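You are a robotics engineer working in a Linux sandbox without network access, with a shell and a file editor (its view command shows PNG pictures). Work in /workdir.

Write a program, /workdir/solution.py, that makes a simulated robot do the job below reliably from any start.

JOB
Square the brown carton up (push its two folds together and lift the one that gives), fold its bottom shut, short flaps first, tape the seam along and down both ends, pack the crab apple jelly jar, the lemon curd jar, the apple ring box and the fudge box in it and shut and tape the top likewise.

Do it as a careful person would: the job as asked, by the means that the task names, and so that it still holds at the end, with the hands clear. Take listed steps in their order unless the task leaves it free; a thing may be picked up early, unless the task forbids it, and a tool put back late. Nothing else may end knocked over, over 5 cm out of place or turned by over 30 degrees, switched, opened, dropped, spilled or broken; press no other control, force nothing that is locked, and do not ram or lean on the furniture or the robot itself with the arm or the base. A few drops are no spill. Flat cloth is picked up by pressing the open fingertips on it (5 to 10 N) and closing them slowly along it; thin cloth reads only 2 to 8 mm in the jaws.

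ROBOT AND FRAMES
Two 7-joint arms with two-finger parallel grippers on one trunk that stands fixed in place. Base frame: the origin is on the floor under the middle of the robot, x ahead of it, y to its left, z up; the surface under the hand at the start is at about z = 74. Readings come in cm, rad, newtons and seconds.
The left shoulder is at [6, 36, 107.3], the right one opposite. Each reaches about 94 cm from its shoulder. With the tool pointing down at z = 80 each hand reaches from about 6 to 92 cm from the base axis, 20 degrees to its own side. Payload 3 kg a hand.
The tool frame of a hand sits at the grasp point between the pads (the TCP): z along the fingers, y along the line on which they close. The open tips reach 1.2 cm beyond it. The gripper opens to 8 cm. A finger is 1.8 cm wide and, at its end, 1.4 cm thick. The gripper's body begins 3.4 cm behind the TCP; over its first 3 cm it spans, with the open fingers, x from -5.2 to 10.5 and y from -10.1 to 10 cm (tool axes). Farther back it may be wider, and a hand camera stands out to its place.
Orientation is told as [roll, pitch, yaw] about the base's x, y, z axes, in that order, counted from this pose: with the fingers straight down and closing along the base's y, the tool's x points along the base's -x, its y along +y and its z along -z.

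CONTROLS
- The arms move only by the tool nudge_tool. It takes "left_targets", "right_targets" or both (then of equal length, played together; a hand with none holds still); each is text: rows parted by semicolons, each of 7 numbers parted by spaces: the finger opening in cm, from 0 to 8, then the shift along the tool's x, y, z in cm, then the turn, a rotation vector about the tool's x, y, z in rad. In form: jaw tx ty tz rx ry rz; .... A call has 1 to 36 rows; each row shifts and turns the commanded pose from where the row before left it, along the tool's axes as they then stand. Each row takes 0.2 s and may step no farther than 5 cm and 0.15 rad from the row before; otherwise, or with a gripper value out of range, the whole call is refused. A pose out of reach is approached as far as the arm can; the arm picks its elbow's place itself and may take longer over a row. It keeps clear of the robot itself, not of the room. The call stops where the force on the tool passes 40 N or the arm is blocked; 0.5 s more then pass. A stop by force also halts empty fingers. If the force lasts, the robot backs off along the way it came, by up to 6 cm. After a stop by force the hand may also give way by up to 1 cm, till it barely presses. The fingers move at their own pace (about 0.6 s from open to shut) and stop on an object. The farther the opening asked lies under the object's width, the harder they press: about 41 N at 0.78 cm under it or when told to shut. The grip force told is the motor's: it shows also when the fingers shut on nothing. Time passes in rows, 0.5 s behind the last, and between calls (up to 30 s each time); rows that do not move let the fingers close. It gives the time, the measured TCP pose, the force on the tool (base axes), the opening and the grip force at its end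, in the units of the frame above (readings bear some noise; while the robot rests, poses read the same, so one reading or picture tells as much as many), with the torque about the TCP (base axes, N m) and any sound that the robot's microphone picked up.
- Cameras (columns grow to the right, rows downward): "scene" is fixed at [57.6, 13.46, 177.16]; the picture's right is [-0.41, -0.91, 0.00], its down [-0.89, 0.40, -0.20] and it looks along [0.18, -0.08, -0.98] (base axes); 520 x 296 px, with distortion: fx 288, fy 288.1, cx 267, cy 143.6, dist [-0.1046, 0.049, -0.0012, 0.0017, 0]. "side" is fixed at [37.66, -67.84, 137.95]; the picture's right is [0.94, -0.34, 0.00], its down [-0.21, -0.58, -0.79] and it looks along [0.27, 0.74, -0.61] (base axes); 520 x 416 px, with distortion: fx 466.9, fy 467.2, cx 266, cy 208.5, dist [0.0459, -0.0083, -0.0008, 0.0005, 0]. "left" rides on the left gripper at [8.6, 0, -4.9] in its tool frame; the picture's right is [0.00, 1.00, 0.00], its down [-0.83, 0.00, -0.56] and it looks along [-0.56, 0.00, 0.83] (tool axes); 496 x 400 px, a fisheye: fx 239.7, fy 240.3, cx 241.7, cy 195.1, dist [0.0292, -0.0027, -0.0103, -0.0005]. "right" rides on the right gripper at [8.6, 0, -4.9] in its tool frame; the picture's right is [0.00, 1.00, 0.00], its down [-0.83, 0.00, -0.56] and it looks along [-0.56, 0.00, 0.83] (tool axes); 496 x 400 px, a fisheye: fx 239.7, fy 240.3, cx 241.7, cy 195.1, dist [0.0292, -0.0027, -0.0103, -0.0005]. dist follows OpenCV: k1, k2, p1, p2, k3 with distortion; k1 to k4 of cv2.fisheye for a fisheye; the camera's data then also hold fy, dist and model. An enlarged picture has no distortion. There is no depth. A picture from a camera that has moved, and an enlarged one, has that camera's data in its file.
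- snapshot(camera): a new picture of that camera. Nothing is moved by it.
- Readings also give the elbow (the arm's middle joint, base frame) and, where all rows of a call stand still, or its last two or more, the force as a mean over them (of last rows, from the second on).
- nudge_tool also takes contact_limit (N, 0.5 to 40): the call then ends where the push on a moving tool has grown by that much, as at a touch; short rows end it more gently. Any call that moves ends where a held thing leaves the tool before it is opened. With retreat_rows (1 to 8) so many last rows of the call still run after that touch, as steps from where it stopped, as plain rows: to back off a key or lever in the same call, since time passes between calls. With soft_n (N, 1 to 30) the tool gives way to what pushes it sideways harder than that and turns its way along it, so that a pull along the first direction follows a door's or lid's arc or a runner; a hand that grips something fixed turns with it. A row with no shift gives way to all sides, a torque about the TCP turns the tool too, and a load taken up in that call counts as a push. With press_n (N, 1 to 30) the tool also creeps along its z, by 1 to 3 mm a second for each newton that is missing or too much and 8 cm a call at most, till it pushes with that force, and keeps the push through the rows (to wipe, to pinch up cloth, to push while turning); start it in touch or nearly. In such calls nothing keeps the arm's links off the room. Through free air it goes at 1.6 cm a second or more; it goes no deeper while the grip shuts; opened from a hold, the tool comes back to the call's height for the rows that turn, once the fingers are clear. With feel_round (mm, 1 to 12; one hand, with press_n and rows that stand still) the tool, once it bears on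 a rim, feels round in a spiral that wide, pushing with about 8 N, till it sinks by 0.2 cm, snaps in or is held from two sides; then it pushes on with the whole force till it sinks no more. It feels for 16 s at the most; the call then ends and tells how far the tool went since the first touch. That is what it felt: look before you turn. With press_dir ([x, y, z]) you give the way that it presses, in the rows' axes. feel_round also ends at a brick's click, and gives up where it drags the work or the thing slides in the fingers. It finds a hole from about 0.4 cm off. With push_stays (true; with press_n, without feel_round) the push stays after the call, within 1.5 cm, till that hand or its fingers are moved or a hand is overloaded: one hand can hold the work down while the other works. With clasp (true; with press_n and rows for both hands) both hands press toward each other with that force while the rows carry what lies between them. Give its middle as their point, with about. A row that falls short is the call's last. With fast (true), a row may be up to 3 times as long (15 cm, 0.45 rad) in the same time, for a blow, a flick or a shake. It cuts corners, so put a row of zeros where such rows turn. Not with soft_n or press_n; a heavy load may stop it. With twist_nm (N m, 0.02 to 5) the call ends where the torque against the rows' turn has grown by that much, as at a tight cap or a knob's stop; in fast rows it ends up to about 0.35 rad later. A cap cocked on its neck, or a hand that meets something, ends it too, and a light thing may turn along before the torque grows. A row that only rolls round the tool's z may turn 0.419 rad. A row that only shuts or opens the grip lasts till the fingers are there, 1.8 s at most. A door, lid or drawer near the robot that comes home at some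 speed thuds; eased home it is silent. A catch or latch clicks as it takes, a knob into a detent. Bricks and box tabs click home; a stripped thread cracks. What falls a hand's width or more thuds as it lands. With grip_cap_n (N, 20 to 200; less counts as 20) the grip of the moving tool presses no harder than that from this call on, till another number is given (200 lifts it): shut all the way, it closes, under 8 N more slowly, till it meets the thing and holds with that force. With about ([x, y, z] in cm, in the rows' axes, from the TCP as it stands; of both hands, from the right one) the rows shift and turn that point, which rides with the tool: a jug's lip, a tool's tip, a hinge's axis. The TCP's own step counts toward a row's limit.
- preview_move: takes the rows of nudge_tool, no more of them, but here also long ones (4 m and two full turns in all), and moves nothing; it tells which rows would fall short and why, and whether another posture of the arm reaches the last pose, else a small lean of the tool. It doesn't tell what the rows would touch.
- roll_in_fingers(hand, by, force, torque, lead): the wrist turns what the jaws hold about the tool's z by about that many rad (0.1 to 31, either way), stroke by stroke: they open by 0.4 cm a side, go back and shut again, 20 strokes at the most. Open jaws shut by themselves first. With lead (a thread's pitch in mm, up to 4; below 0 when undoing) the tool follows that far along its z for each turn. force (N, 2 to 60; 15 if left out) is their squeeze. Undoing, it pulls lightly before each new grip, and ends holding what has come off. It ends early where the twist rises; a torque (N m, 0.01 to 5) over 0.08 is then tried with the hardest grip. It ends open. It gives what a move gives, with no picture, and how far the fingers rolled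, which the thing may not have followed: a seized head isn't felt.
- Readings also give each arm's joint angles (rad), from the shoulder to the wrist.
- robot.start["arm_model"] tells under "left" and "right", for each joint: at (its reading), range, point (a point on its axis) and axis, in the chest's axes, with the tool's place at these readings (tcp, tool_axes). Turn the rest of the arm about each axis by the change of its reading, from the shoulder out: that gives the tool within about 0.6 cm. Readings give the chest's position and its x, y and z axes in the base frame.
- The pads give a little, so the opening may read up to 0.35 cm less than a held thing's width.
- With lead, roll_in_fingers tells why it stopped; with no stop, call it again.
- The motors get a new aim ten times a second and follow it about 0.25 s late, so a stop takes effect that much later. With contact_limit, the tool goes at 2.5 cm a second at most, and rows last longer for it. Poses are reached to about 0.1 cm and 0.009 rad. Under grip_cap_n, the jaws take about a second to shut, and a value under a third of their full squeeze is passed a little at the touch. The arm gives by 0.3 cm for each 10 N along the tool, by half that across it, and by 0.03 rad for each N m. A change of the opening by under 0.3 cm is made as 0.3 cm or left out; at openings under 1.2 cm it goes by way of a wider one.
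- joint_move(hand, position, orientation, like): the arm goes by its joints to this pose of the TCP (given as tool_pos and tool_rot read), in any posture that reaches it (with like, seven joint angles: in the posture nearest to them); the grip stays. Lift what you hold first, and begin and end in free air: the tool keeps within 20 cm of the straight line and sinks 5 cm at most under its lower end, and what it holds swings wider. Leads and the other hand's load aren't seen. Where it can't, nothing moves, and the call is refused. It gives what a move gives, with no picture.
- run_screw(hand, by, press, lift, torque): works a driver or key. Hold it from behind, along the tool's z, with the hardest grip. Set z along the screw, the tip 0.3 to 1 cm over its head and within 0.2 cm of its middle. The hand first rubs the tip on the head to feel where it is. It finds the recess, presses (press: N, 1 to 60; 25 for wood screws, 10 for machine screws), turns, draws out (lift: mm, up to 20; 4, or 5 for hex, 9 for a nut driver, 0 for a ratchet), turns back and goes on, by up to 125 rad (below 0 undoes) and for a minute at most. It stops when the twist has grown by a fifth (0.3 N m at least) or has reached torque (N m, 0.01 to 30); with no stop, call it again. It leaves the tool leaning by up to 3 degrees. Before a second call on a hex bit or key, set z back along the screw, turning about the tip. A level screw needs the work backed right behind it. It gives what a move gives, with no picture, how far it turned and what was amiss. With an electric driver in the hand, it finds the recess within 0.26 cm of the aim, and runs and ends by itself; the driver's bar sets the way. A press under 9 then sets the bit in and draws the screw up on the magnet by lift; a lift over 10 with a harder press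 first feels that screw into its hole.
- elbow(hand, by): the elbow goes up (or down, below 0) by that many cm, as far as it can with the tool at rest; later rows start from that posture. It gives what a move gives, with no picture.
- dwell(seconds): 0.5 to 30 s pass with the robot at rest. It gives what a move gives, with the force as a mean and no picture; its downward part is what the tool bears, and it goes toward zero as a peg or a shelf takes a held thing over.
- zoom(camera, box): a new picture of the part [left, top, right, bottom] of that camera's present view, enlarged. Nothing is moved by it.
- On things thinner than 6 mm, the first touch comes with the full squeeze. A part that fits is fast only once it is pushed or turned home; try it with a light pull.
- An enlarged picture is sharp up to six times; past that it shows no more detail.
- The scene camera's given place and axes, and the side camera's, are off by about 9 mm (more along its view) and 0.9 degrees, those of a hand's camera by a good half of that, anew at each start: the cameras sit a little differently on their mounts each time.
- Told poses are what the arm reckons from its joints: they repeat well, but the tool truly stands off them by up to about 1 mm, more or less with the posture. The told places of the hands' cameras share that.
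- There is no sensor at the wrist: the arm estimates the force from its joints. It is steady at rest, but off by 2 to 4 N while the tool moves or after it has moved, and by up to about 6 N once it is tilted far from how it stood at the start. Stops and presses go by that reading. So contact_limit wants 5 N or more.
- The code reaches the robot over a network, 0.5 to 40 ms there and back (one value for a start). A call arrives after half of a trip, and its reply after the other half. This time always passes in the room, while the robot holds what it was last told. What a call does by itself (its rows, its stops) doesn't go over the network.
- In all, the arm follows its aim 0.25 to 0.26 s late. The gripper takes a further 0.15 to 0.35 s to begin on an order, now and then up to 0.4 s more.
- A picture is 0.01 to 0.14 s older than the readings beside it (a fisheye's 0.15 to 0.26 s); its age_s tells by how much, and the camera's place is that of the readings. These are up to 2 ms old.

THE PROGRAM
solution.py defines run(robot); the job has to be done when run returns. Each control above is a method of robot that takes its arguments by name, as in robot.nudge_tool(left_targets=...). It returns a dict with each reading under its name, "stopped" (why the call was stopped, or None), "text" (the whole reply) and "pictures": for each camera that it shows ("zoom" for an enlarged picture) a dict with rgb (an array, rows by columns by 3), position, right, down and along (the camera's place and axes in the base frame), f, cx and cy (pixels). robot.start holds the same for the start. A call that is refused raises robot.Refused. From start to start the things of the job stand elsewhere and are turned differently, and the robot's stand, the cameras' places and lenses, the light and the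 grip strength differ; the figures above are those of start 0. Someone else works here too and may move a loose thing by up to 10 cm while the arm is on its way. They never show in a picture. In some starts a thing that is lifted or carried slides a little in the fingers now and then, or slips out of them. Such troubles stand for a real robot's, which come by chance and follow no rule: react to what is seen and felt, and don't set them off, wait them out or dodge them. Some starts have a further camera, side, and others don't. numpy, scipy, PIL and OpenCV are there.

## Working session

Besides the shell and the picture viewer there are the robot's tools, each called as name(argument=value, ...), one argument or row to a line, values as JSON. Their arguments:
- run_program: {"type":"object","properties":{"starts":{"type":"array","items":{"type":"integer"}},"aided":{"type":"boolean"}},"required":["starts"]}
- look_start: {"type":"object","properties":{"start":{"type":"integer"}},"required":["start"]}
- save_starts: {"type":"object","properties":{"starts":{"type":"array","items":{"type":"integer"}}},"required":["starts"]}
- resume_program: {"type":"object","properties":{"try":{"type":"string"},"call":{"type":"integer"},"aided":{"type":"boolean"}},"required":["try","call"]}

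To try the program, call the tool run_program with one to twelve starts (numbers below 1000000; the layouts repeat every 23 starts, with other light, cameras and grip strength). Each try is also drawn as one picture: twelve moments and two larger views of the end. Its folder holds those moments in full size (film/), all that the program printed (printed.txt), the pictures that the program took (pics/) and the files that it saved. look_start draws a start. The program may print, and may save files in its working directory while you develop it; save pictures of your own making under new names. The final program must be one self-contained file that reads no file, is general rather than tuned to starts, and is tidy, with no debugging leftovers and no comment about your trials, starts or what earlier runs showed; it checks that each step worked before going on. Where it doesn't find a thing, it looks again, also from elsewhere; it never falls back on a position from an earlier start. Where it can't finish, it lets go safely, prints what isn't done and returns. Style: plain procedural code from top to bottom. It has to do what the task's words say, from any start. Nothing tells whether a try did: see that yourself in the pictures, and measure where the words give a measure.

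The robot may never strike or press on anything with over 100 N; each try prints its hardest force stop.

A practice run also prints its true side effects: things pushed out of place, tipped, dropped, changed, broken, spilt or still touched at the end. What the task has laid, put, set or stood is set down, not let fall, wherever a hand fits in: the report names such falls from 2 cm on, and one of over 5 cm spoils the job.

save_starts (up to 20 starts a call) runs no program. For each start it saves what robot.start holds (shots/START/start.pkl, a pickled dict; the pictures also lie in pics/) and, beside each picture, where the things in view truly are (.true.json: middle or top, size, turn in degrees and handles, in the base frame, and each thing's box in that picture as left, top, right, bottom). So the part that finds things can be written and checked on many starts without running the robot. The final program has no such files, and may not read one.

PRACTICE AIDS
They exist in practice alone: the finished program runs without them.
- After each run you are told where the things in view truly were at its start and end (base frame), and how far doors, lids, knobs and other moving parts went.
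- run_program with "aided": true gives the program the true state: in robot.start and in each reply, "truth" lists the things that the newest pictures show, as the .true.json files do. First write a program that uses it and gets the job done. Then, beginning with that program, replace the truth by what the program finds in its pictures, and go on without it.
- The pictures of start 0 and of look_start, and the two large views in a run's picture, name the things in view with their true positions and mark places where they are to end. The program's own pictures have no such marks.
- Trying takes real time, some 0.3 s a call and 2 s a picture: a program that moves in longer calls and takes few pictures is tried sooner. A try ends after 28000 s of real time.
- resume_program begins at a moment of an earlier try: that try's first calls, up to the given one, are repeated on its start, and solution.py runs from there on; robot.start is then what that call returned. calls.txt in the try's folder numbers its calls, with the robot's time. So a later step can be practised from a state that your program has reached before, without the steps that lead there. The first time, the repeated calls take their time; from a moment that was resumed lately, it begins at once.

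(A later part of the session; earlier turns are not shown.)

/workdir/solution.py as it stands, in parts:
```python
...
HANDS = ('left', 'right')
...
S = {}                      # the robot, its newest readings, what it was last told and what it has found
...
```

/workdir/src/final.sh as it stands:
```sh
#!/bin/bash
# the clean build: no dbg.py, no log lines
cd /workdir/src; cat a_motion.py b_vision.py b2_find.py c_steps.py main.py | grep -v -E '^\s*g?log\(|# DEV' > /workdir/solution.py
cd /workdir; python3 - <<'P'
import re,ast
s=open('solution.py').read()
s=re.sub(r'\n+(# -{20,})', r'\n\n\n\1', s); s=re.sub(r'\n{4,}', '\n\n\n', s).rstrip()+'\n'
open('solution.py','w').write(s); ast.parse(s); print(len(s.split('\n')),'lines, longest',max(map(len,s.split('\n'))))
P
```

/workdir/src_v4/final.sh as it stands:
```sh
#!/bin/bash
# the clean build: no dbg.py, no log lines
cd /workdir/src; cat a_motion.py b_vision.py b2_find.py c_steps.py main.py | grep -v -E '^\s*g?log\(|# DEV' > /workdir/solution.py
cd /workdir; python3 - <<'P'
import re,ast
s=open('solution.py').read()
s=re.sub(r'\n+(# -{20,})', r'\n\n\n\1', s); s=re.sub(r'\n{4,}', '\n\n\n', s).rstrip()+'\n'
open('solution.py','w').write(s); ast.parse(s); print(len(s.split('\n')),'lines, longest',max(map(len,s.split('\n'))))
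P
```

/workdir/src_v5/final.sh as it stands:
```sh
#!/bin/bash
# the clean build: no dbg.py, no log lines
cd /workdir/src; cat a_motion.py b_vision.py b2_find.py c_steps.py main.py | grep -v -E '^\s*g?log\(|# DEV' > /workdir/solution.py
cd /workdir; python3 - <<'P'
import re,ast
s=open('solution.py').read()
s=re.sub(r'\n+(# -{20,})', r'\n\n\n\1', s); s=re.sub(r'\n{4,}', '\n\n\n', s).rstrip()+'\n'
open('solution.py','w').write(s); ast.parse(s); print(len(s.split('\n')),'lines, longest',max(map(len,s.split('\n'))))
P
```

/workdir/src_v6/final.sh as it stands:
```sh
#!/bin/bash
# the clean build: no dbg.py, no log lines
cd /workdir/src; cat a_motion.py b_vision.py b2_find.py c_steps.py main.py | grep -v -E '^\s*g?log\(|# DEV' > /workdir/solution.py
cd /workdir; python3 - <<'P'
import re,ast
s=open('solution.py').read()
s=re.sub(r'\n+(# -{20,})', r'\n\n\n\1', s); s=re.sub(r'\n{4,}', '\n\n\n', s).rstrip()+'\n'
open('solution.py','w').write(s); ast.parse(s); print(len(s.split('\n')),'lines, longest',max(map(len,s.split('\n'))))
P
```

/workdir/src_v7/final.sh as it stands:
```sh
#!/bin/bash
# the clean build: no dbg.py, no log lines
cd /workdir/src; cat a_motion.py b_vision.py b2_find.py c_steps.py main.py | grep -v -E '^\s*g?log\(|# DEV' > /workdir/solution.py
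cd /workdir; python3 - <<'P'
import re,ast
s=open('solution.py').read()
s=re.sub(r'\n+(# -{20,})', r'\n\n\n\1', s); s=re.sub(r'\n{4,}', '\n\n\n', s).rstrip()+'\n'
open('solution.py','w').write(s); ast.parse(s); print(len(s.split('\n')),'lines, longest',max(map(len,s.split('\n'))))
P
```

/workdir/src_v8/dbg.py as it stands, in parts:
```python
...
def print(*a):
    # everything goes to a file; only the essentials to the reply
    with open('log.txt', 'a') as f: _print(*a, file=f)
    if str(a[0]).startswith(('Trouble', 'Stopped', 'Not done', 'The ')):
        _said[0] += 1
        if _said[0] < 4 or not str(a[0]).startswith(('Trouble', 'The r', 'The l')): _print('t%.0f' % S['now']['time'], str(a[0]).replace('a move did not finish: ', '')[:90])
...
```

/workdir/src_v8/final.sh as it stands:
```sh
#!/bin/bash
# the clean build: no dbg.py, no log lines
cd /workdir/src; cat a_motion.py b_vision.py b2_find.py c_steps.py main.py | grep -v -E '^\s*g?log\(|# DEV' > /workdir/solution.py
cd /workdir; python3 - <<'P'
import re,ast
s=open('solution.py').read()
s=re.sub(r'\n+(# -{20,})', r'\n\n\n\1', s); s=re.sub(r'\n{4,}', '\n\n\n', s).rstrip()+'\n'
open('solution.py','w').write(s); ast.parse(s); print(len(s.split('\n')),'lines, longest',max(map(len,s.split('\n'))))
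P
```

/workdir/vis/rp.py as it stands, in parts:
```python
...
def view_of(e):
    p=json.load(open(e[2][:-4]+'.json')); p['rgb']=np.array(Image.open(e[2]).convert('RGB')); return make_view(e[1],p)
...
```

View /tmp/a.png

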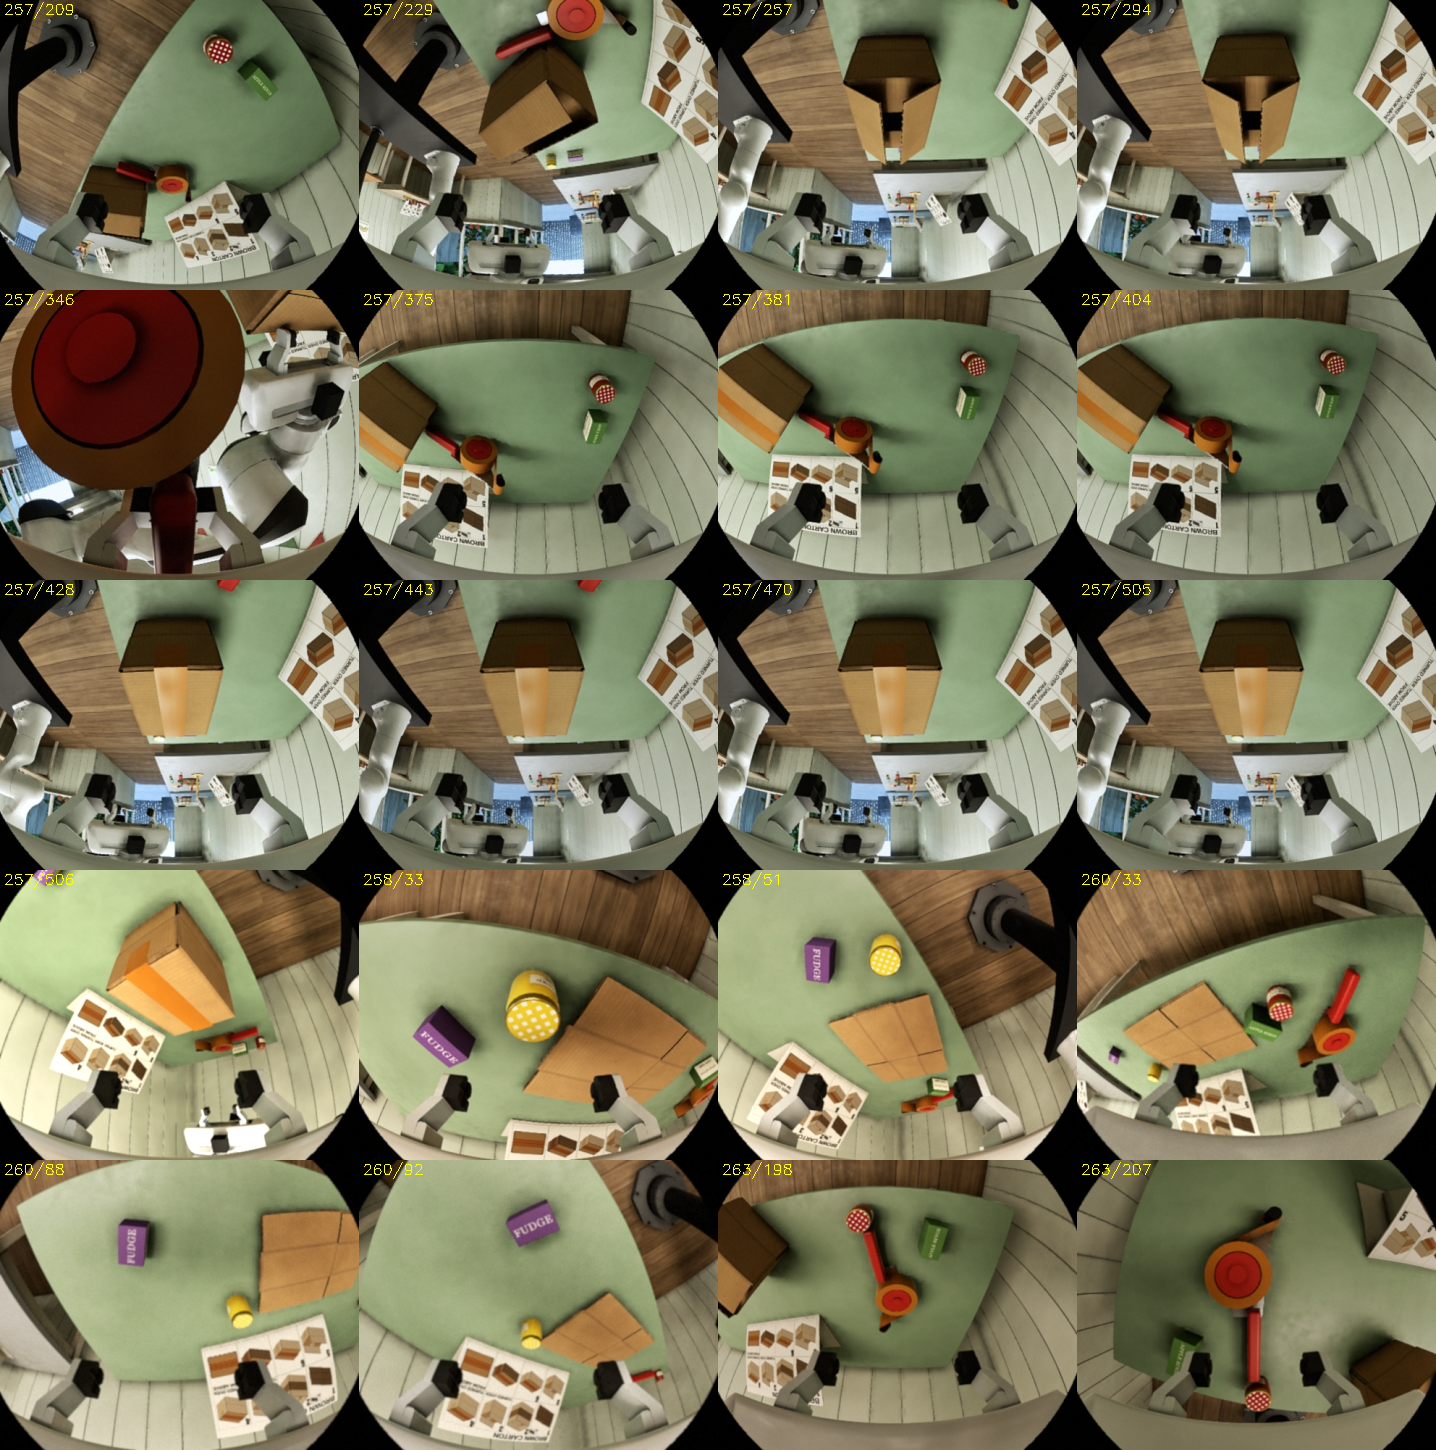

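save_starts(
  starts=[1020,1021,1022,1023,1024,1025,1026,1027,1028,1029,1030,1031,1032,1033,1034,1035,1036,1037,1038,1039],
)

```text
shots/1020: start.pkl, pics/000_scene.true.json, pics/000_right.true.json, pics/000_left.true.json, pics/000_side.true.json
shots/1021: start.pkl, pics/000_scene.true.json, pics/000_right.true.json, pics/000_left.true.json, pics/000_side.true.json
shots/1022: start.pkl, pics/000_scene.true.json, pics/000_right.true.json, pics/000_left.true.json, pics/000_side.true.json
shots/1023: start.pkl, pics/000_scene.true.json, pics/000_right.true.json, pics/000_left.true.json, pics/000_side.true.json
shots/1024: start.pkl, pics/000_scene.true.json, pics/000_right.true.json, pics/000_left.true.json, pics/000_side.true.json
shots/1025: start.pkl, pics/000_scene.true.json, pics/000_right.true.json, pics/000_left.true.json, pics/000_side.true.json
shots/1026: start.pkl, pics/000_scene.true.json, pics/000_right.true.json, pics/000_left.true.json, pics/000_side.true.json
shots/1027: start.pkl, pics/000_scene.true.json, pics/000_right.true.json, pics/000_left.true.json, pics/000_side.true.json
shots/1028: start.pkl, pics/000_scene.true.json, pics/000_right.true.json, pics/000_left.true.json, pics/000_side.true.json
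shots/1029: start.pkl, pics/000_scene.true.json, pics/000_right.true.json, pics/000_left.true.json, pics/000_side.true.json
shots/1030: start.pkl, pics/000_scene.true.json, pics/000_right.true.json, pics/000_left.true.json, pics/000_side.true.json
shots/1031: start.pkl, pics/000_scene.true.json, pics/000_right.true.json, pics/000_left.true.json, pics/000_side.true.json
shots/1032: start.pkl, pics/000_scene.true.json, pics/000_right.true.json, pics/000_left.true.json, pics/000_side.true.json
shots/1033: start.pkl, pics/000_scene.true.json, pics/000_right.true.json, pics/000_left.true.json, pics/000_side.true.json
shots/1034: start.pkl, pics/000_scene.true.json, pics/000_right.true.json, pics/000_left.true.json, pics/000_side.true.json
shots/1035: start.pkl, pics/000_scene.true.json, pics/000_right.true.json, pics/000_left.true.json, pics/000_side.true.json
shots/1036: start.pkl, pics/000_scene.true.json, pics/000_right.true.json, pics/000_left.true.json, pics/000_side.true.json
shots/1037: start.pkl, pics/000_scene.true.json, pics/000_right.true.json, pics/000_left.true.json, pics/000_side.true.json
shots/1038: start.pkl, pics/000_scene.true.json, pics/000_right.true.json, pics/000_left.true.json, pics/000_side.true.json
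shots/1039: start.pkl, pics/000_scene.true.json, pics/000_right.true.json, pics/000_left.true.json, pics/000_side.true.json
```

save_starts(
  starts=[1040,1041,1042,1043,1044,1045,1046,1047,1048,1049,1050,1051,1052,1053,1054,1055,1056,1057,1058,1059],
)

```text
shots/1040: start.pkl, pics/000_scene.true.json, pics/000_right.true.json, pics/000_left.true.json, pics/000_side.true.json
shots/1041: start.pkl, pics/000_scene.true.json, pics/000_right.true.json, pics/000_left.true.json, pics/000_side.true.json
shots/1042: start.pkl, pics/000_scene.true.json, pics/000_right.true.json, pics/000_left.true.json, pics/000_side.true.json
shots/1043: start.pkl, pics/000_scene.true.json, pics/000_right.true.json, pics/000_left.true.json, pics/000_side.true.json
shots/1044: start.pkl, pics/000_scene.true.json, pics/000_right.true.json, pics/000_left.true.json, pics/000_side.true.json
shots/1045: start.pkl, pics/000_scene.true.json, pics/000_right.true.json, pics/000_left.true.json, pics/000_side.true.json
shots/1046: start.pkl, pics/000_scene.true.json, pics/000_right.true.json, pics/000_left.true.json, pics/000_side.true.json
shots/1047: start.pkl, pics/000_scene.true.json, pics/000_right.true.json, pics/000_left.true.json, pics/000_side.true.json
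shots/1048: start.pkl, pics/000_scene.true.json, pics/000_right.true.json, pics/000_left.true.json, pics/000_side.true.json
shots/1049: start.pkl, pics/000_scene.true.json, pics/000_right.true.json, pics/000_left.true.json, pics/000_side.true.json
shots/1050: start.pkl, pics/000_scene.true.json, pics/000_right.true.json, pics/000_left.true.json, pics/000_side.true.json
shots/1051: start.pkl, pics/000_scene.true.json, pics/000_right.true.json, pics/000_left.true.json, pics/000_side.true.json
shots/1052: start.pkl, pics/000_scene.true.json, pics/000_right.true.json, pics/000_left.true.json, pics/000_side.true.json
shots/1053: start.pkl, pics/000_scene.true.json, pics/000_right.true.json, pics/000_left.true.json, pics/000_side.true.json
shots/1054: start.pkl, pics/000_scene.true.json, pics/000_right.true.json, pics/000_left.true.json, pics/000_side.true.json
shots/1055: start.pkl, pics/000_scene.true.json, pics/000_right.true.json, pics/000_left.true.json, pics/000_side.true.json
shots/1056: start.pkl, pics/000_scene.true.json, pics/000_right.true.json, pics/000_left.true.json, pics/000_side.true.json
shots/1057: start.pkl, pics/000_scene.true.json, pics/000_right.true.json, pics/000_left.true.json, pics/000_side.true.json
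shots/1058: start.pkl, pics/000_scene.true.json, pics/000_right.true.json, pics/000_left.true.json, pics/000_side.true.json
shots/1059: start.pkl, pics/000_scene.true.json, pics/000_right.true.json, pics/000_left.true.json, pics/000_side.true.json
```

save_starts(
  starts=[1060,1061,1062,1063,1064,1065,1066,1067,1068,1069,1070,1071,1072,1073,1074,1075,1076,1077,1078,1079],
)

```text
shots/1060: start.pkl, pics/000_scene.true.json, pics/000_right.true.json, pics/000_left.true.json, pics/000_side.true.json
shots/1061: start.pkl, pics/000_scene.true.json, pics/000_right.true.json, pics/000_left.true.json, pics/000_side.true.json
shots/1062: start.pkl, pics/000_scene.true.json, pics/000_right.true.json, pics/000_left.true.json, pics/000_side.true.json
shots/1063: start.pkl, pics/000_scene.true.json, pics/000_right.true.json, pics/000_left.true.json, pics/000_side.true.json
shots/1064: start.pkl, pics/000_scene.true.json, pics/000_right.true.json, pics/000_left.true.json, pics/000_side.true.json
shots/1065: start.pkl, pics/000_scene.true.json, pics/000_right.true.json, pics/000_left.true.json, pics/000_side.true.json
shots/1066: start.pkl, pics/000_scene.true.json, pics/000_right.true.json, pics/000_left.true.json, pics/000_side.true.json
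shots/1067: start.pkl, pics/000_scene.true.json, pics/000_right.true.json, pics/000_left.true.json, pics/000_side.true.json
shots/1068: start.pkl, pics/000_scene.true.json, pics/000_right.true.json, pics/000_left.true.json, pics/000_side.true.json
shots/1069: start.pkl, pics/000_scene.true.json, pics/000_right.true.json, pics/000_left.true.json, pics/000_side.true.json
shots/1070: start.pkl, pics/000_scene.true.json, pics/000_right.true.json, pics/000_left.true.json, pics/000_side.true.json
shots/1071: start.pkl, pics/000_scene.true.json, pics/000_right.true.json, pics/000_left.true.json, pics/000_side.true.json
shots/1072: start.pkl, pics/000_scene.true.json, pics/000_right.true.json, pics/000_left.true.json, pics/000_side.true.json
shots/1073: start.pkl, pics/000_scene.true.json, pics/000_right.true.json, pics/000_left.true.json, pics/000_side.true.json
shots/1074: start.pkl, pics/000_scene.true.json, pics/000_right.true.json, pics/000_left.true.json, pics/000_side.true.json
shots/1075: start.pkl, pics/000_scene.true.json, pics/000_right.true.json, pics/000_left.true.json, pics/000_side.true.json
shots/1076: start.pkl, pics/000_scene.true.json, pics/000_right.true.json, pics/000_left.true.json, pics/000_side.true.json
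shots/1077: start.pkl, pics/000_scene.true.json, pics/000_right.true.json, pics/000_left.true.json, pics/000_side.true.json
shots/1078: start.pkl, pics/000_scene.true.json, pics/000_right.true.json, pics/000_left.true.json, pics/000_side.true.json
shots/1079: start.pkl, pics/000_scene.true.json, pics/000_right.true.json, pics/000_left.true.json, pics/000_side.true.json
```

save_starts(
  starts=[1080,1081,1082,1083,1084,1085,1086,1087,1088,1089,1090,1091,1092,1093,1094,1095,1096,1097,1098,1099],
)

```text
shots/1080: start.pkl, pics/000_scene.true.json, pics/000_right.true.json, pics/000_left.true.json, pics/000_side.true.json
shots/1081: start.pkl, pics/000_scene.true.json, pics/000_right.true.json, pics/000_left.true.json, pics/000_side.true.json
shots/1082: start.pkl, pics/000_scene.true.json, pics/000_right.true.json, pics/000_left.true.json, pics/000_side.true.json
shots/1083: start.pkl, pics/000_scene.true.json, pics/000_right.true.json, pics/000_left.true.json, pics/000_side.true.json
shots/1084: start.pkl, pics/000_scene.true.json, pics/000_right.true.json, pics/000_left.true.json, pics/000_side.true.json
shots/1085: start.pkl, pics/000_scene.true.json, pics/000_right.true.json, pics/000_left.true.json, pics/000_side.true.json
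shots/1086: start.pkl, pics/000_scene.true.json, pics/000_right.true.json, pics/000_left.true.json, pics/000_side.true.json
shots/1087: start.pkl, pics/000_scene.true.json, pics/000_right.true.json, pics/000_left.true.json, pics/000_side.true.json
shots/1088: start.pkl, pics/000_scene.true.json, pics/000_right.true.json, pics/000_left.true.json, pics/000_side.true.json
shots/1089: start.pkl, pics/000_scene.true.json, pics/000_right.true.json, pics/000_left.true.json, pics/000_side.true.json
shots/1090: start.pkl, pics/000_scene.true.json, pics/000_right.true.json, pics/000_left.true.json, pics/000_side.true.json
shots/1091: start.pkl, pics/000_scene.true.json, pics/000_right.true.json, pics/000_left.true.json, pics/000_side.true.json
shots/1092: start.pkl, pics/000_scene.true.json, pics/000_right.true.json, pics/000_left.true.json, pics/000_side.true.json
shots/1093: start.pkl, pics/000_scene.true.json, pics/000_right.true.json, pics/000_left.true.json, pics/000_side.true.json
shots/1094: start.pkl, pics/000_scene.true.json, pics/000_right.true.json, pics/000_left.true.json, pics/000_side.true.json
shots/1095: start.pkl, pics/000_scene.true.json, pics/000_right.true.json, pics/000_left.true.json, pics/000_side.true.json
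shots/1096: start.pkl, pics/000_scene.true.json, pics/000_right.true.json, pics/000_left.true.json, pics/000_side.true.json
shots/1097: start.pkl, pics/000_scene.true.json, pics/000_right.true.json, pics/000_left.true.json, pics/000_side.true.json
shots/1098: start.pkl, pics/000_scene.true.json, pics/000_right.true.json, pics/000_left.true.json, pics/000_side.true.json
shots/1099: start.pkl, pics/000_scene.true.json, pics/000_right.true.json, pics/000_left.true.json, pics/000_side.true.json
```

```bash
cd /workdir && grep -n "green limit" src/b_vision.py solution.py | cut -c1-120; ls shots | wc -l; cd vis; cat > cond.py <<'E'
exec(open('/workdir/vis/rp.py').read())
def cond(folder):
    row=[]
    for k in [k for k in S if isinstance(k,tuple)]: del S[k]
    for h in HANDS:
        f=f'{folder}/pics/000_{h}.png'; v=view_of((0,h,f))
        raw=np.array(Image.open(f).convert('RGB')).astype(np.float32)
        g=raw[...,1]; hp=g-cv2.GaussianBlur(g,(0,0),1.5)
        noise=np.median(abs(hp[60:260,100:400]))/np.median(g[60:260,100:400])*100
        gr=lambda s: np.percentile(np.hypot(*np.gradient(cv2.GaussianBlur(g,(0,0),s)))[40:360,60:440],99)
        row+=[*S['green',h][0],S['green',h][1],noise,gr(0.4)/gr(3)]
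    return row
new={int(os.path.basename(d)):cond(d) for d in sorted(glob.glob('/workdir/shots/1???'))}
old={}
for d in sorted(glob.glob('/workdir/runs/*_start*')):
    r=os.path.basename(d)
    if r[:3] in('088','092','097','098','102','103') and r!='103_start264': old[int(r.split('start')[1])]=cond(d)
print('264',np.round(cond('/workdir/runs/103_start264'),2).tolist())
N,O=np.array(list(new.values())),np.array(list(old.values())); ks=list(new)
names=[h+' '+n for h in 'LR' for n in ('red','blue','light','noise','sharp')]
for k,n in enumerate(names):
    o=np.argsort(N[:,k])
    print(n,'tried %.2f..%.2f'%(O[:,k].min(),O[:,k].max()),' low',[(ks[i],round(float(N[i,k]),2)) for i in o[:2]],' high',[(ks[i],round(float(N[i,k]),2)) for i in o[::-1][:2]])
E
python3 cond.py
```

```text
src/b_vision.py:27:    if ('green limit', hand) not in S:      # the first view shows mostly bare table, and the things 
src/b_vision.py:28:        S['green limit', hand] = np.percentile(hue[top, 0], 30) + 0.08, np.percentile(hue[top, 1], 60
src/b_vision.py:29:    green = top & (hue < S['green limit', hand]).all(axis=2)
123
264 [0.03999999910593033, -0.41999998688697815, 147.99000549316406, 1.1799999475479126, 3.200000047683716, -0.09000000357627869, -0.2800000011920929, 180.52000427246094, 1.2200000286102295, 2.4200000762939453]
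L red tried -0.26..-0.05  low [(1048, -0.26), (1061, -0.21)]  high [(1058, -0.05), (1026, -0.06)]
L blue tried -0.39..-0.21  low [(1010, -0.42), (1033, -0.41)]  high [(1093, -0.2), (1039, -0.22)]
L light tried 100.39..180.14  low [(1049, 98.67), (1020, 101.41)]  high [(1021, 166.67), (1097, 164.76)]
L noise tried 0.69..3.04  low [(1017, 0.62), (1092, 0.71)]  high [(1066, 2.67), (1005, 2.33)]
L sharp tried 2.11..4.19  low [(1072, 2.32), (1015, 2.37)]  high [(1064, 3.99), (1069, 3.95)]
R red tried -0.27..-0.03  low [(1016, -0.19), (1027, -0.19)]  high [(1033, -0.04), (1009, -0.04)]
R blue tried -0.36..-0.16  low [(1075, -0.37), (1065, -0.37)]  high [(1093, -0.14), (1063, -0.17)]
R light tried 119.91..212.78  low [(1027, 126.78), (1073, 127.05)]  high [(1096, 206.07), (1052, 204.12)]
R noise tried 0.47..2.28  low [(1058, 0.43), (1096, 0.46)]  high [(1066, 2.71), (1089, 2.61)]
R sharp tried 2.26..3.75  low [(1093, 2.11), (1084, 2.3)]  high [(1040, 3.78), (1013, 3.75)]
```

```bash
cd /workdir && bash src/final.sh && diff solution_v8.py solution.py; cp solution.py solution_v9.py && rm -rf src_v9 && cp -r src src_v9
```

```text
1679 lines, longest 135
339c339,342
<     green = (x > 58) & (x < 90) & (abs(y) < 55) & (hue.max(axis=2) < -0.05)
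---
>     top = (x > 58) & (x < 90) & (abs(y) < 55)
>     if ('green limit', hand) not in S:      # the first view shows mostly bare table, and the things on it are redder and less blue
>         S['green limit', hand] = np.percentile(hue[top, 0], 30) + 0.08, np.percentile(hue[top, 1], 60) + 0.25
>     green = top & (hue < S['green limit', hand]).all(axis=2)
```

run_program(
  starts=[264,1093,1066,1033,1049],
  aided=false,
)

```text
start 264: the program ran to its end; ended at 1182 s after 552 calls; force stops 0; side effects: none; picture: runs/109_start264/film.png
truly, at the start (base frame, cm): brown carton middle [72.7, -8.7, 74.2], turned -88.0 degrees; crab apple jelly jar middle [60.7, 6.5, 77.1], turned 118.0 degrees; brown carton inside top [68.5, -8.8, 81.8], turned -88.0 degrees; lemon curd jar middle [63.8, -41.0, 77.1], turned -127.0 degrees; apple ring box middle [85.8, 15.0, 77.0], turned 17.0 degrees; fudge box middle [83.4, -40.4, 76.0], turned -101.0 degrees; brown carton back bottom flap middle [64.6, -24.0, 75.1], turned to 0.0 degrees (shut 90.0, open 0.0); brown carton left bottom flap middle [64.4, -6.0, 74.8], turned to 0.0 degrees (shut 90.0, open 0.0); brown carton front bottom flap middle [64.1, -9.0, 74.2], turned to 0.0 degrees (shut 90.0, open 0.0); brown carton left wall middle [72.6, -5.7, 74.8], turned to 2.0 degrees (shut 90.0, open 0.0); brown carton back wall middle [73.3, -23.6, 75.1], turned to 178.0 degrees (shut 90.0, open 0.0); red tape gun middle [77.9, 28.8, 76.9], turned 0.0 degrees
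truly, at the end (base frame, cm): brown carton middle [73.3, -6.5, 79.0], turned -142.0 degrees; crab apple jelly jar middle [67.0, -7.0, 77.8], turned 128.0 degrees; brown carton inside top [68.5, -0.5, 74.8], turned -142.0 degrees; apple ring box middle [73.9, -0.1, 77.7], turned -52.0 degrees; fudge box middle [62.7, -1.5, 76.7], turned -52.0 degrees; brown carton right top flap middle [62.8, -4.8, 83.4], turned to 89.7 degrees (shut 90.0, open 0.0); brown carton right wall middle [59.9, -7.3, 79.0], turned to 87.5 degrees (shut 90.0, open 0.0); brown carton back top flap middle [65.6, 2.2, 83.8], turned to 90.0 degrees (shut 90.0, open 0.0); brown carton back wall middle [63.3, 5.2, 79.0], turned to 92.5 degrees (shut 90.0, open 0.0); brown carton front top flap middle [70.9, -3.5, 83.8], turned to 90.0 degrees (shut 90.0, open 0.0); red tape gun middle [78.0, 29.1, 76.9], turned 1.0 degrees; brown carton left top flap middle [73.8, 3.5, 83.4], turned to 89.7 degrees (shut 90.0, open 0.0); brown carton left wall middle [76.7, 6.0, 79.0], turned to 87.5 degrees (shut 90.0, open 0.0); brown carton back bottom flap middle [65.6, 2.2, 74.2], turned to 90.0 degrees (shut 90.0, open 0.0); brown carton front bottom flap middle [70.9, -3.5, 74.2], turned to 90.0 degrees (shut 90.0, open 0.0); brown carton left bottom flap middle [73.8, 3.5, 74.5], turned to 89.7 degrees (shut 90.0, open 0.0)
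truly, parts that move: brown carton back bottom flap turns from 90 (shut) to 0 (open) degrees: 0 at the start, -1.6 to 90.3 on the way, 90 at the end; brown carton left bottom flap turns from 90 (shut) to 0 (open) degrees: 0 at the start, 0 to 113.4 on the way, 89.7 at the end; brown carton front bottom flap turns from 90 (shut) to 0 (open) degrees: 0 at the start, -0.8 to 90.3 on the way, 90 at the end; brown carton left wall turns from 90 (shut) to 0 (open) degrees: 2 at the start, 2 to 135 on the way, 87.5 at the end; brown carton back wall turns from 90 (shut) to 0 (open) degrees: 178 at the start, 45 to 178 on the way, 92.5 at the end; brown carton back top flap turns from 90 (shut) to 0 (open) degrees: 0 at the start, -125.5 to 90 on the way, 90 at the end; brown carton front top flap turns from 90 (shut) to 0 (open) degrees: 0 at the start, -122.8 to 90 on the way, 90 at the end; brown carton left top flap turns from 90 (shut) to 0 (open) degrees: 0 at the start, -124.2 to 103.5 on the way, 89.7 at the end
Trouble: a move did not finish: stopped in row 3 (left hand): the held thing left the tool; the commanded pose is now the measured one
Trouble: a move did not finish: stopped in row 4 (right hand): the held thing left the tool; the commanded pose is now the measured one
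Trouble: a move did not finish: stopped in row 6 (right hand): the held thing left the tool; the commanded pose is now the measured one
The carton is packed and taped.

start 1093: the program ran to its end; ended at 682 s after 290 calls; force stops 0; side effects: none; picture: runs/109_start1093/film.png
truly, at the start (base frame, cm): brown carton middle [67.4, 3.3, 74.2], turned -83.0 degrees; crab apple jelly jar middle [75.8, 23.5, 77.1], turned 23.0 degrees; brown carton inside top [63.2, 2.8, 81.8], turned -83.0 degrees; lemon curd jar middle [65.5, -27.2, 77.1], turned -123.0 degrees; apple ring box middle [87.3, 23.4, 77.0], turned -167.0 degrees; fudge box middle [75.0, -30.3, 76.0], turned -118.0 degrees; brown carton back bottom flap middle [60.7, -12.7, 75.1], turned to 0.0 degrees (shut 90.0, open 0.0); brown carton back wall middle [69.3, -11.6, 75.1], turned to 178.0 degrees (shut 90.0, open 0.0); brown carton back top flap middle [77.9, -10.5, 75.1], turned to 0.0 degrees (shut 90.0, open 0.0); brown carton left bottom flap middle [58.8, 5.2, 74.8], turned to 0.0 degrees (shut 90.0, open 0.0); brown carton left wall middle [67.0, 6.3, 74.8], turned to 2.0 degrees (shut 90.0, open 0.0); brown carton front bottom flap middle [58.8, 2.2, 74.2], turned to 0.0 degrees (shut 90.0, open 0.0); brown carton left top flap middle [75.2, 7.3, 74.8], turned to 0.0 degrees (shut 90.0, open 0.0); brown carton front top flap middle [76.0, 4.4, 74.2], turned to 0.0 degrees (shut 90.0, open 0.0)
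truly, at the end (base frame, cm): brown carton middle [59.7, -10.8, 86.4], turned -89.0 degrees; crab apple jelly jar middle [76.0, 54.0, 77.1], turned 53.0 degrees; brown carton inside top [67.4, -10.7, 90.6], turned -89.0 degrees; lemon curd jar middle [65.3, -50.1, 77.1], turned -141.0 degrees; apple ring box middle [64.1, 44.9, 77.0], turned 180.0 degrees; fudge box middle [78.3, -50.1, 76.0], turned 180.0 degrees; brown carton right bottom flap middle [67.6, -17.9, 90.8], turned to 89.7 degrees (shut 90.0, open 0.0); brown carton right wall middle [67.5, -21.7, 86.4], turned to 87.7 degrees (shut 90.0, open 0.0); brown carton front bottom flap middle [63.5, -10.8, 91.2], turned to 89.7 degrees (shut 90.0, open 0.0); brown carton back bottom flap middle [71.3, -11.2, 91.2], turned to 89.7 degrees (shut 90.0, open 0.0); brown carton right top flap middle [67.5, -21.6, 78.2], turned to 1.4 degrees (shut 90.0, open 0.0); brown carton left bottom flap middle [67.2, -4.1, 90.8], turned to 89.7 degrees (shut 90.0, open 0.0); brown carton back wall middle [75.1, -11.2, 86.4], turned to 92.3 degrees (shut 90.0, open 0.0); brown carton front top flap middle [59.7, -10.8, 77.8], turned to 0.1 degrees (shut 90.0, open 0.0); brown carton left wall middle [67.3, -0.3, 86.4], turned to 87.7 degrees (shut 90.0, open 0.0); brown carton back top flap middle [75.0, -11.2, 77.8], turned to 1.2 degrees (shut 90.0, open 0.0)
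truly, parts that move: brown carton back bottom flap turns from 90 (shut) to 0 (open) degrees: 0 at the start, -1.5 to 90.3 on the way, 89.7 at the end; brown carton back wall turns from 90 (shut) to 0 (open) degrees: 178 at the start, 45 to 178 on the way, 92.3 at the end; brown carton back top flap turns from 90 (shut) to 0 (open) degrees: 0 at the start, -1.5 to 2.1 on the way, 1.2 at the end; brown carton left bottom flap turns from 90 (shut) to 0 (open) degrees: 0 at the start, 0 to 112.3 on the way, 89.7 at the end; brown carton left wall turns from 90 (shut) to 0 (open) degrees: 2 at the start, 2 to 135 on the way, 87.7 at the end; brown carton front bottom flap turns from 90 (shut) to 0 (open) degrees: 0 at the start, -0.8 to 90.3 on the way, 89.7 at the end; brown carton left top flap turns from 90 (shut) to 0 (open) degrees: 0 at the start, 0 to 2.6 on the way, 1.5 at the end; brown carton front top flap turns from 90 (shut) to 0 (open) degrees: 0 at the start, -0.8 to 4.2 on the way, 0.1 at the end
Stopped: the carton cannot be turned over.
Not done: pack the crab apple jelly jar, pack the lemon curd jar, pack the apple ring box, pack the fudge box, fold its top shut, tape its top.

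start 1066: the program ran to its end; ended at 1050 s after 464 calls; force stops 0; side effects: none; picture: runs/109_start1066/film.png
truly, at the start (base frame, cm): crab apple jelly jar middle [65.0, 28.1, 77.1], turned -50.0 degrees; brown carton inside top [68.2, 6.5, 81.8], turned -89.0 degrees; lemon curd jar middle [72.6, -29.3, 77.1], turned -41.0 degrees; apple ring box middle [90.3, 26.2, 77.0], turned 1.0 degrees; fudge box middle [89.9, -23.3, 76.0], turned 60.0 degrees; brown carton left bottom flap middle [64.1, 9.4, 74.8], turned to 0.0 degrees (shut 90.0, open 0.0); brown carton front bottom flap middle [63.8, 6.4, 74.2], turned to 0.0 degrees (shut 90.0, open 0.0); brown carton left wall middle [72.4, 9.6, 74.8], turned to 2.0 degrees (shut 90.0, open 0.0); red tape gun middle [75.5, 41.2, 76.9], turned -2.0 degrees; brown carton left top flap middle [80.6, 9.7, 74.8], turned to 0.0 degrees (shut 90.0, open 0.0); brown carton back bottom flap middle [64.0, -8.6, 75.1], turned to 0.0 degrees (shut 90.0, open 0.0)
truly, at the end (base frame, cm): brown carton middle [74.1, -5.8, 79.0], turned -138.0 degrees; crab apple jelly jar middle [67.6, -6.7, 77.8], turned -74.0 degrees; brown carton inside top [69.0, -0.1, 74.8], turned -138.0 degrees; lemon curd jar middle [69.5, 6.0, 77.8], turned 77.0 degrees; apple ring box middle [74.1, 0.8, 77.7], turned -48.0 degrees; fudge box middle [62.9, -1.4, 76.7], turned 131.0 degrees; brown carton right top flap middle [63.5, -4.7, 83.4], turned to 89.7 degrees (shut 90.0, open 0.0); brown carton right wall middle [60.7, -7.4, 79.0], turned to 87.5 degrees (shut 90.0, open 0.0); brown carton back top flap middle [65.9, 2.4, 83.8], turned to 90.0 degrees (shut 90.0, open 0.0); brown carton back wall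 middle [63.4, 5.2, 79.0], turned to 92.5 degrees (shut 90.0, open 0.0); brown carton front top flap middle [71.5, -2.9, 83.8], turned to 90.0 degrees (shut 90.0, open 0.0); red tape gun middle [75.8, 41.2, 76.9], turned 0.0 degrees; brown carton left top flap middle [73.9, 4.2, 83.4], turned to 89.7 degrees (shut 90.0, open 0.0); brown carton left wall middle [76.7, 6.9, 79.0], turned to 87.5 degrees (shut 90.0, open 0.0); brown carton back bottom flap middle [65.9, 2.4, 74.2], turned to 90.0 degrees (shut 90.0, open 0.0); brown carton left bottom flap middle [73.9, 4.2, 74.5], turned to 89.7 degrees (shut 90.0, open 0.0)
truly, parts that move: brown carton left bottom flap turns from 90 (shut) to 0 (open) degrees: 0 at the start, 0 to 114.2 on the way, 89.7 at the end; brown carton front bottom flap turns from 90 (shut) to 0 (open) degrees: 0 at the start, -1.9 to 90.3 on the way, 90 at the end; brown carton left wall turns from 90 (shut) to 0 (open) degrees: 2 at the start, 2 to 135 on the way, 87.5 at the end; brown carton left top flap turns from 90 (shut) to 0 (open) degrees: 0 at the start, -124.8 to 103.1 on the way, 89.7 at the end; brown carton back bottom flap turns from 90 (shut) to 0 (open) degrees: 0 at the start, -1.5 to 90.3 on the way, 90 at the end; brown carton right bottom flap turns from 90 (shut) to 0 (open) degrees: -0 at the start, -0 to 118.1 on the way, 89.7 at the end; brown carton right wall turns from 90 (shut) to 0 (open) degrees: 2 at the start, 2 to 135 on the way, 87.5 at the end; brown carton back wall turns from 90 (shut) to 0 (open) degrees: 178 at the start, 45 to 178 on the way, 92.5 at the end
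The carton is packed and taped.

start 1033: the program ran to its end; ended at 1081 s after 494 calls; force stops 0; side effects: none; picture: runs/109_start1033/film.png
truly, at the start (base frame, cm): crab apple jelly jar middle [62.6, 26.8, 77.1], turned -55.0 degrees; brown carton inside top [66.0, 6.9, 81.8], turned -95.0 degrees; lemon curd jar middle [72.3, -21.7, 77.1], turned -8.0 degrees; apple ring box middle [72.0, 23.1, 77.0], turned 6.0 degrees; fudge box middle [85.0, -29.6, 76.0], turned 177.0 degrees; brown carton left bottom flap middle [62.3, 10.3, 74.8], turned to 0.0 degrees (shut 90.0, open 0.0); brown carton back wall middle [69.0, -8.4, 75.1], turned to 178.0 degrees (shut 90.0, open 0.0); brown carton front bottom flap middle [61.6, 7.3, 74.2], turned to 0.0 degrees (shut 90.0, open 0.0); brown carton back bottom flap middle [60.4, -7.6, 75.1], turned to 0.0 degrees (shut 90.0, open 0.0); brown carton back top flap middle [77.6, -9.1, 75.1], turned to 0.0 degrees (shut 90.0, open 0.0); brown carton left wall middle [70.5, 9.6, 74.8], turned to 2.0 degrees (shut 90.0, open 0.0); red tape gun middle [71.9, 43.2, 76.9], turned -4.0 degrees; brown carton left top flap middle [78.7, 8.9, 74.8], turned to 0.0 degrees (shut 90.0, open 0.0); brown carton front top flap middle [78.8, 5.9, 74.2], turned to 0.0 degrees (shut 90.0, open 0.0)
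truly, at the end (base frame, cm): brown carton middle [73.5, -5.8, 79.0], turned -138.0 degrees; crab apple jelly jar middle [67.2, -6.8, 77.8], turned -76.0 degrees; brown carton inside top [68.3, -0.2, 74.8], turned -138.0 degrees; lemon curd jar middle [68.8, 5.8, 77.8], turned 105.0 degrees; apple ring box middle [73.4, 0.5, 77.7], turned -48.0 degrees; fudge box middle [62.3, -1.7, 76.7], turned -48.0 degrees; brown carton right top flap middle [62.9, -4.9, 83.4], turned to 89.7 degrees (shut 90.0, open 0.0); brown carton right wall middle [60.2, -7.6, 79.0], turned to 87.5 degrees (shut 90.0, open 0.0); brown carton back top flap middle [65.3, 2.3, 83.8], turned to 90.0 degrees (shut 90.0, open 0.0); red tape gun middle [72.0, 43.2, 76.9], turned -1.0 degrees; brown carton back wall middle [62.7, 5.1, 79.0], turned to 92.5 degrees (shut 90.0, open 0.0); brown carton front top flap middle [70.9, -3.0, 83.8], turned to 90.0 degrees (shut 90.0, open 0.0); brown carton left top flap middle [73.3, 4.1, 83.4], turned to 89.7 degrees (shut 90.0, open 0.0); brown carton left wall middle [76.0, 6.8, 79.0], turned to 87.5 degrees (shut 90.0, open 0.0); brown carton back bottom flap middle [65.3, 2.3, 74.2], turned to 90.0 degrees (shut 90.0, open 0.0); brown carton front bottom flap middle [70.9, -3.0, 74.2], turned to 90.0 degrees (shut 90.0, open 0.0)
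truly, parts that move: brown carton left bottom flap turns from 90 (shut) to 0 (open) degrees: 0 at the start, 0 to 114.3 on the way, 89.7 at the end; brown carton back wall turns from 90 (shut) to 0 (open) degrees: 178 at the start, 45 to 178 on the way, 92.5 at the end; brown carton front bottom flap turns from 90 (shut) to 0 (open) degrees: 0 at the start, -1.4 to 90.3 on the way, 90 at the end; brown carton back bottom flap turns from 90 (shut) to 0 (open) degrees: 0 at the start, -1.5 to 90.3 on the way, 90 at the end; brown carton back top flap turns from 90 (shut) to 0 (open) degrees: 0 at the start, -127.1 to 90.1 on the way, 90 at the end; brown carton left wall turns from 90 (shut) to 0 (open) degrees: 2 at the start, 2 to 135 on the way, 87.5 at the end; brown carton left top flap turns from 90 (shut) to 0 (open) degrees: 0 at the start, -124.1 to 102.3 on the way, 89.7 at the end; brown carton front top flap turns from 90 (shut) to 0 (open) degrees: 0 at the start, -125.6 to 90.1 on the way, 90 at the end
Trouble: the crab apple jelly jar is not between the fingers
The carton is packed and taped.

start 1049: the program ran to its end; ended at 1034 s after 450 calls; force stops 0; side effects: none; picture: runs/109_start1049/film.png
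truly, at the start (base frame, cm): brown carton middle [68.2, 9.7, 74.2], turned -92.0 degrees; crab apple jelly jar middle [61.6, 25.5, 77.1], turned -126.0 degrees; brown carton inside top [64.0, 9.9, 81.8], turned -92.0 degrees; lemon curd jar middle [62.1, -27.2, 77.1], turned 160.0 degrees; apple ring box middle [74.7, 27.7, 77.0], turned 25.0 degrees; fudge box middle [73.3, -29.7, 76.0], turned 82.0 degrees; brown carton left bottom flap middle [60.1, 13.0, 74.8], turned to 0.0 degrees (shut 90.0, open 0.0); brown carton left wall middle [68.3, 12.7, 74.8], turned to 2.0 degrees (shut 90.0, open 0.0); brown carton front bottom flap middle [59.6, 10.0, 74.2], turned to 0.0 degrees (shut 90.0, open 0.0); brown carton left top flap middle [76.5, 12.4, 74.8], turned to 0.0 degrees (shut 90.0, open 0.0); red tape gun middle [75.4, 42.9, 76.9], turned -12.0 degrees; brown carton right bottom flap middle [59.3, -8.0, 74.4], turned to -0.0 degrees (shut 90.0, open 0.0); brown carton front top flap middle [76.8, 9.4, 74.2], turned to 0.0 degrees (shut 90.0, open 0.0); brown carton back bottom flap middle [59.0, -5.0, 75.1], turned to 0.0 degrees (shut 90.0, open 0.0); brown carton right wall middle [67.5, -8.3, 74.4], turned to 2.0 degrees (shut 90.0, open 0.0); brown carton back wall middle [67.6, -5.3, 75.1], turned to 178.0 degrees (shut 90.0, open 0.0)
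truly, at the end (base frame, cm): brown carton middle [72.8, -6.2, 79.0], turned -141.0 degrees; crab apple jelly jar middle [66.5, -6.6, 77.8], turned -151.0 degrees; brown carton inside top [68.0, -0.2, 74.8], turned -141.0 degrees; lemon curd jar middle [68.8, 6.1, 77.8], turned -86.0 degrees; apple ring box middle [73.3, 0.5, 77.7], turned -50.0 degrees; fudge box middle [62.3, -1.4, 76.7], turned 129.0 degrees; brown carton right top flap middle [62.3, -4.6, 83.4], turned to 89.8 degrees (shut 90.0, open 0.0); brown carton right wall middle [59.4, -7.1, 79.0], turned to 87.5 degrees (shut 90.0, open 0.0); brown carton back top flap middle [65.0, 2.4, 83.8], turned to 90.1 degrees (shut 90.0, open 0.0); brown carton back wall middle [62.6, 5.3, 79.0], turned to 92.5 degrees (shut 90.0, open 0.0); brown carton front top flap middle [70.4, -3.2, 83.8], turned to 90.1 degrees (shut 90.0, open 0.0); brown carton left top flap middle [73.1, 3.8, 83.4], turned to 89.8 degrees (shut 90.0, open 0.0); red tape gun middle [75.7, 43.2, 76.9], turned -10.0 degrees; brown carton left wall middle [76.0, 6.3, 79.0], turned to 87.5 degrees (shut 90.0, open 0.0); brown carton back bottom flap middle [65.0, 2.4, 74.2], turned to 90.0 degrees (shut 90.0, open 0.0); brown carton front bottom flap middle [70.4, -3.2, 74.2], turned to 90.0 degrees (shut 90.0, open 0.0)
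truly, parts that move: brown carton left bottom flap turns from 90 (shut) to 0 (open) degrees: 0 at the start, 0 to 116.4 on the way, 89.7 at the end; brown carton left wall turns from 90 (shut) to 0 (open) degrees: 2 at the start, 2 to 135 on the way, 87.5 at the end; brown carton front bottom flap turns from 90 (shut) to 0 (open) degrees: 0 at the start, -5 to 90.3 on the way, 90 at the end; brown carton left top flap turns from 90 (shut) to 0 (open) degrees: 0 at the start, -122.8 to 102.3 on the way, 89.8 at the end; brown carton right bottom flap turns from 90 (shut) to 0 (open) degrees: -0 at the start, -0 to 117.4 on the way, 89.7 at the end; brown carton front top flap turns from 90 (shut) to 0 (open) degrees: 0 at the start, -124.8 to 90.3 on the way, 90.1 at the end; brown carton back bottom flap turns from 90 (shut) to 0 (open) degrees: 0 at the start, -2.4 to 90.3 on the way, 90 at the end; brown carton right wall turns from 90 (shut) to 0 (open) degrees: 2 at the start, 2 to 135 on the way, 87.5 at the end
The carton is packed and taped.
```

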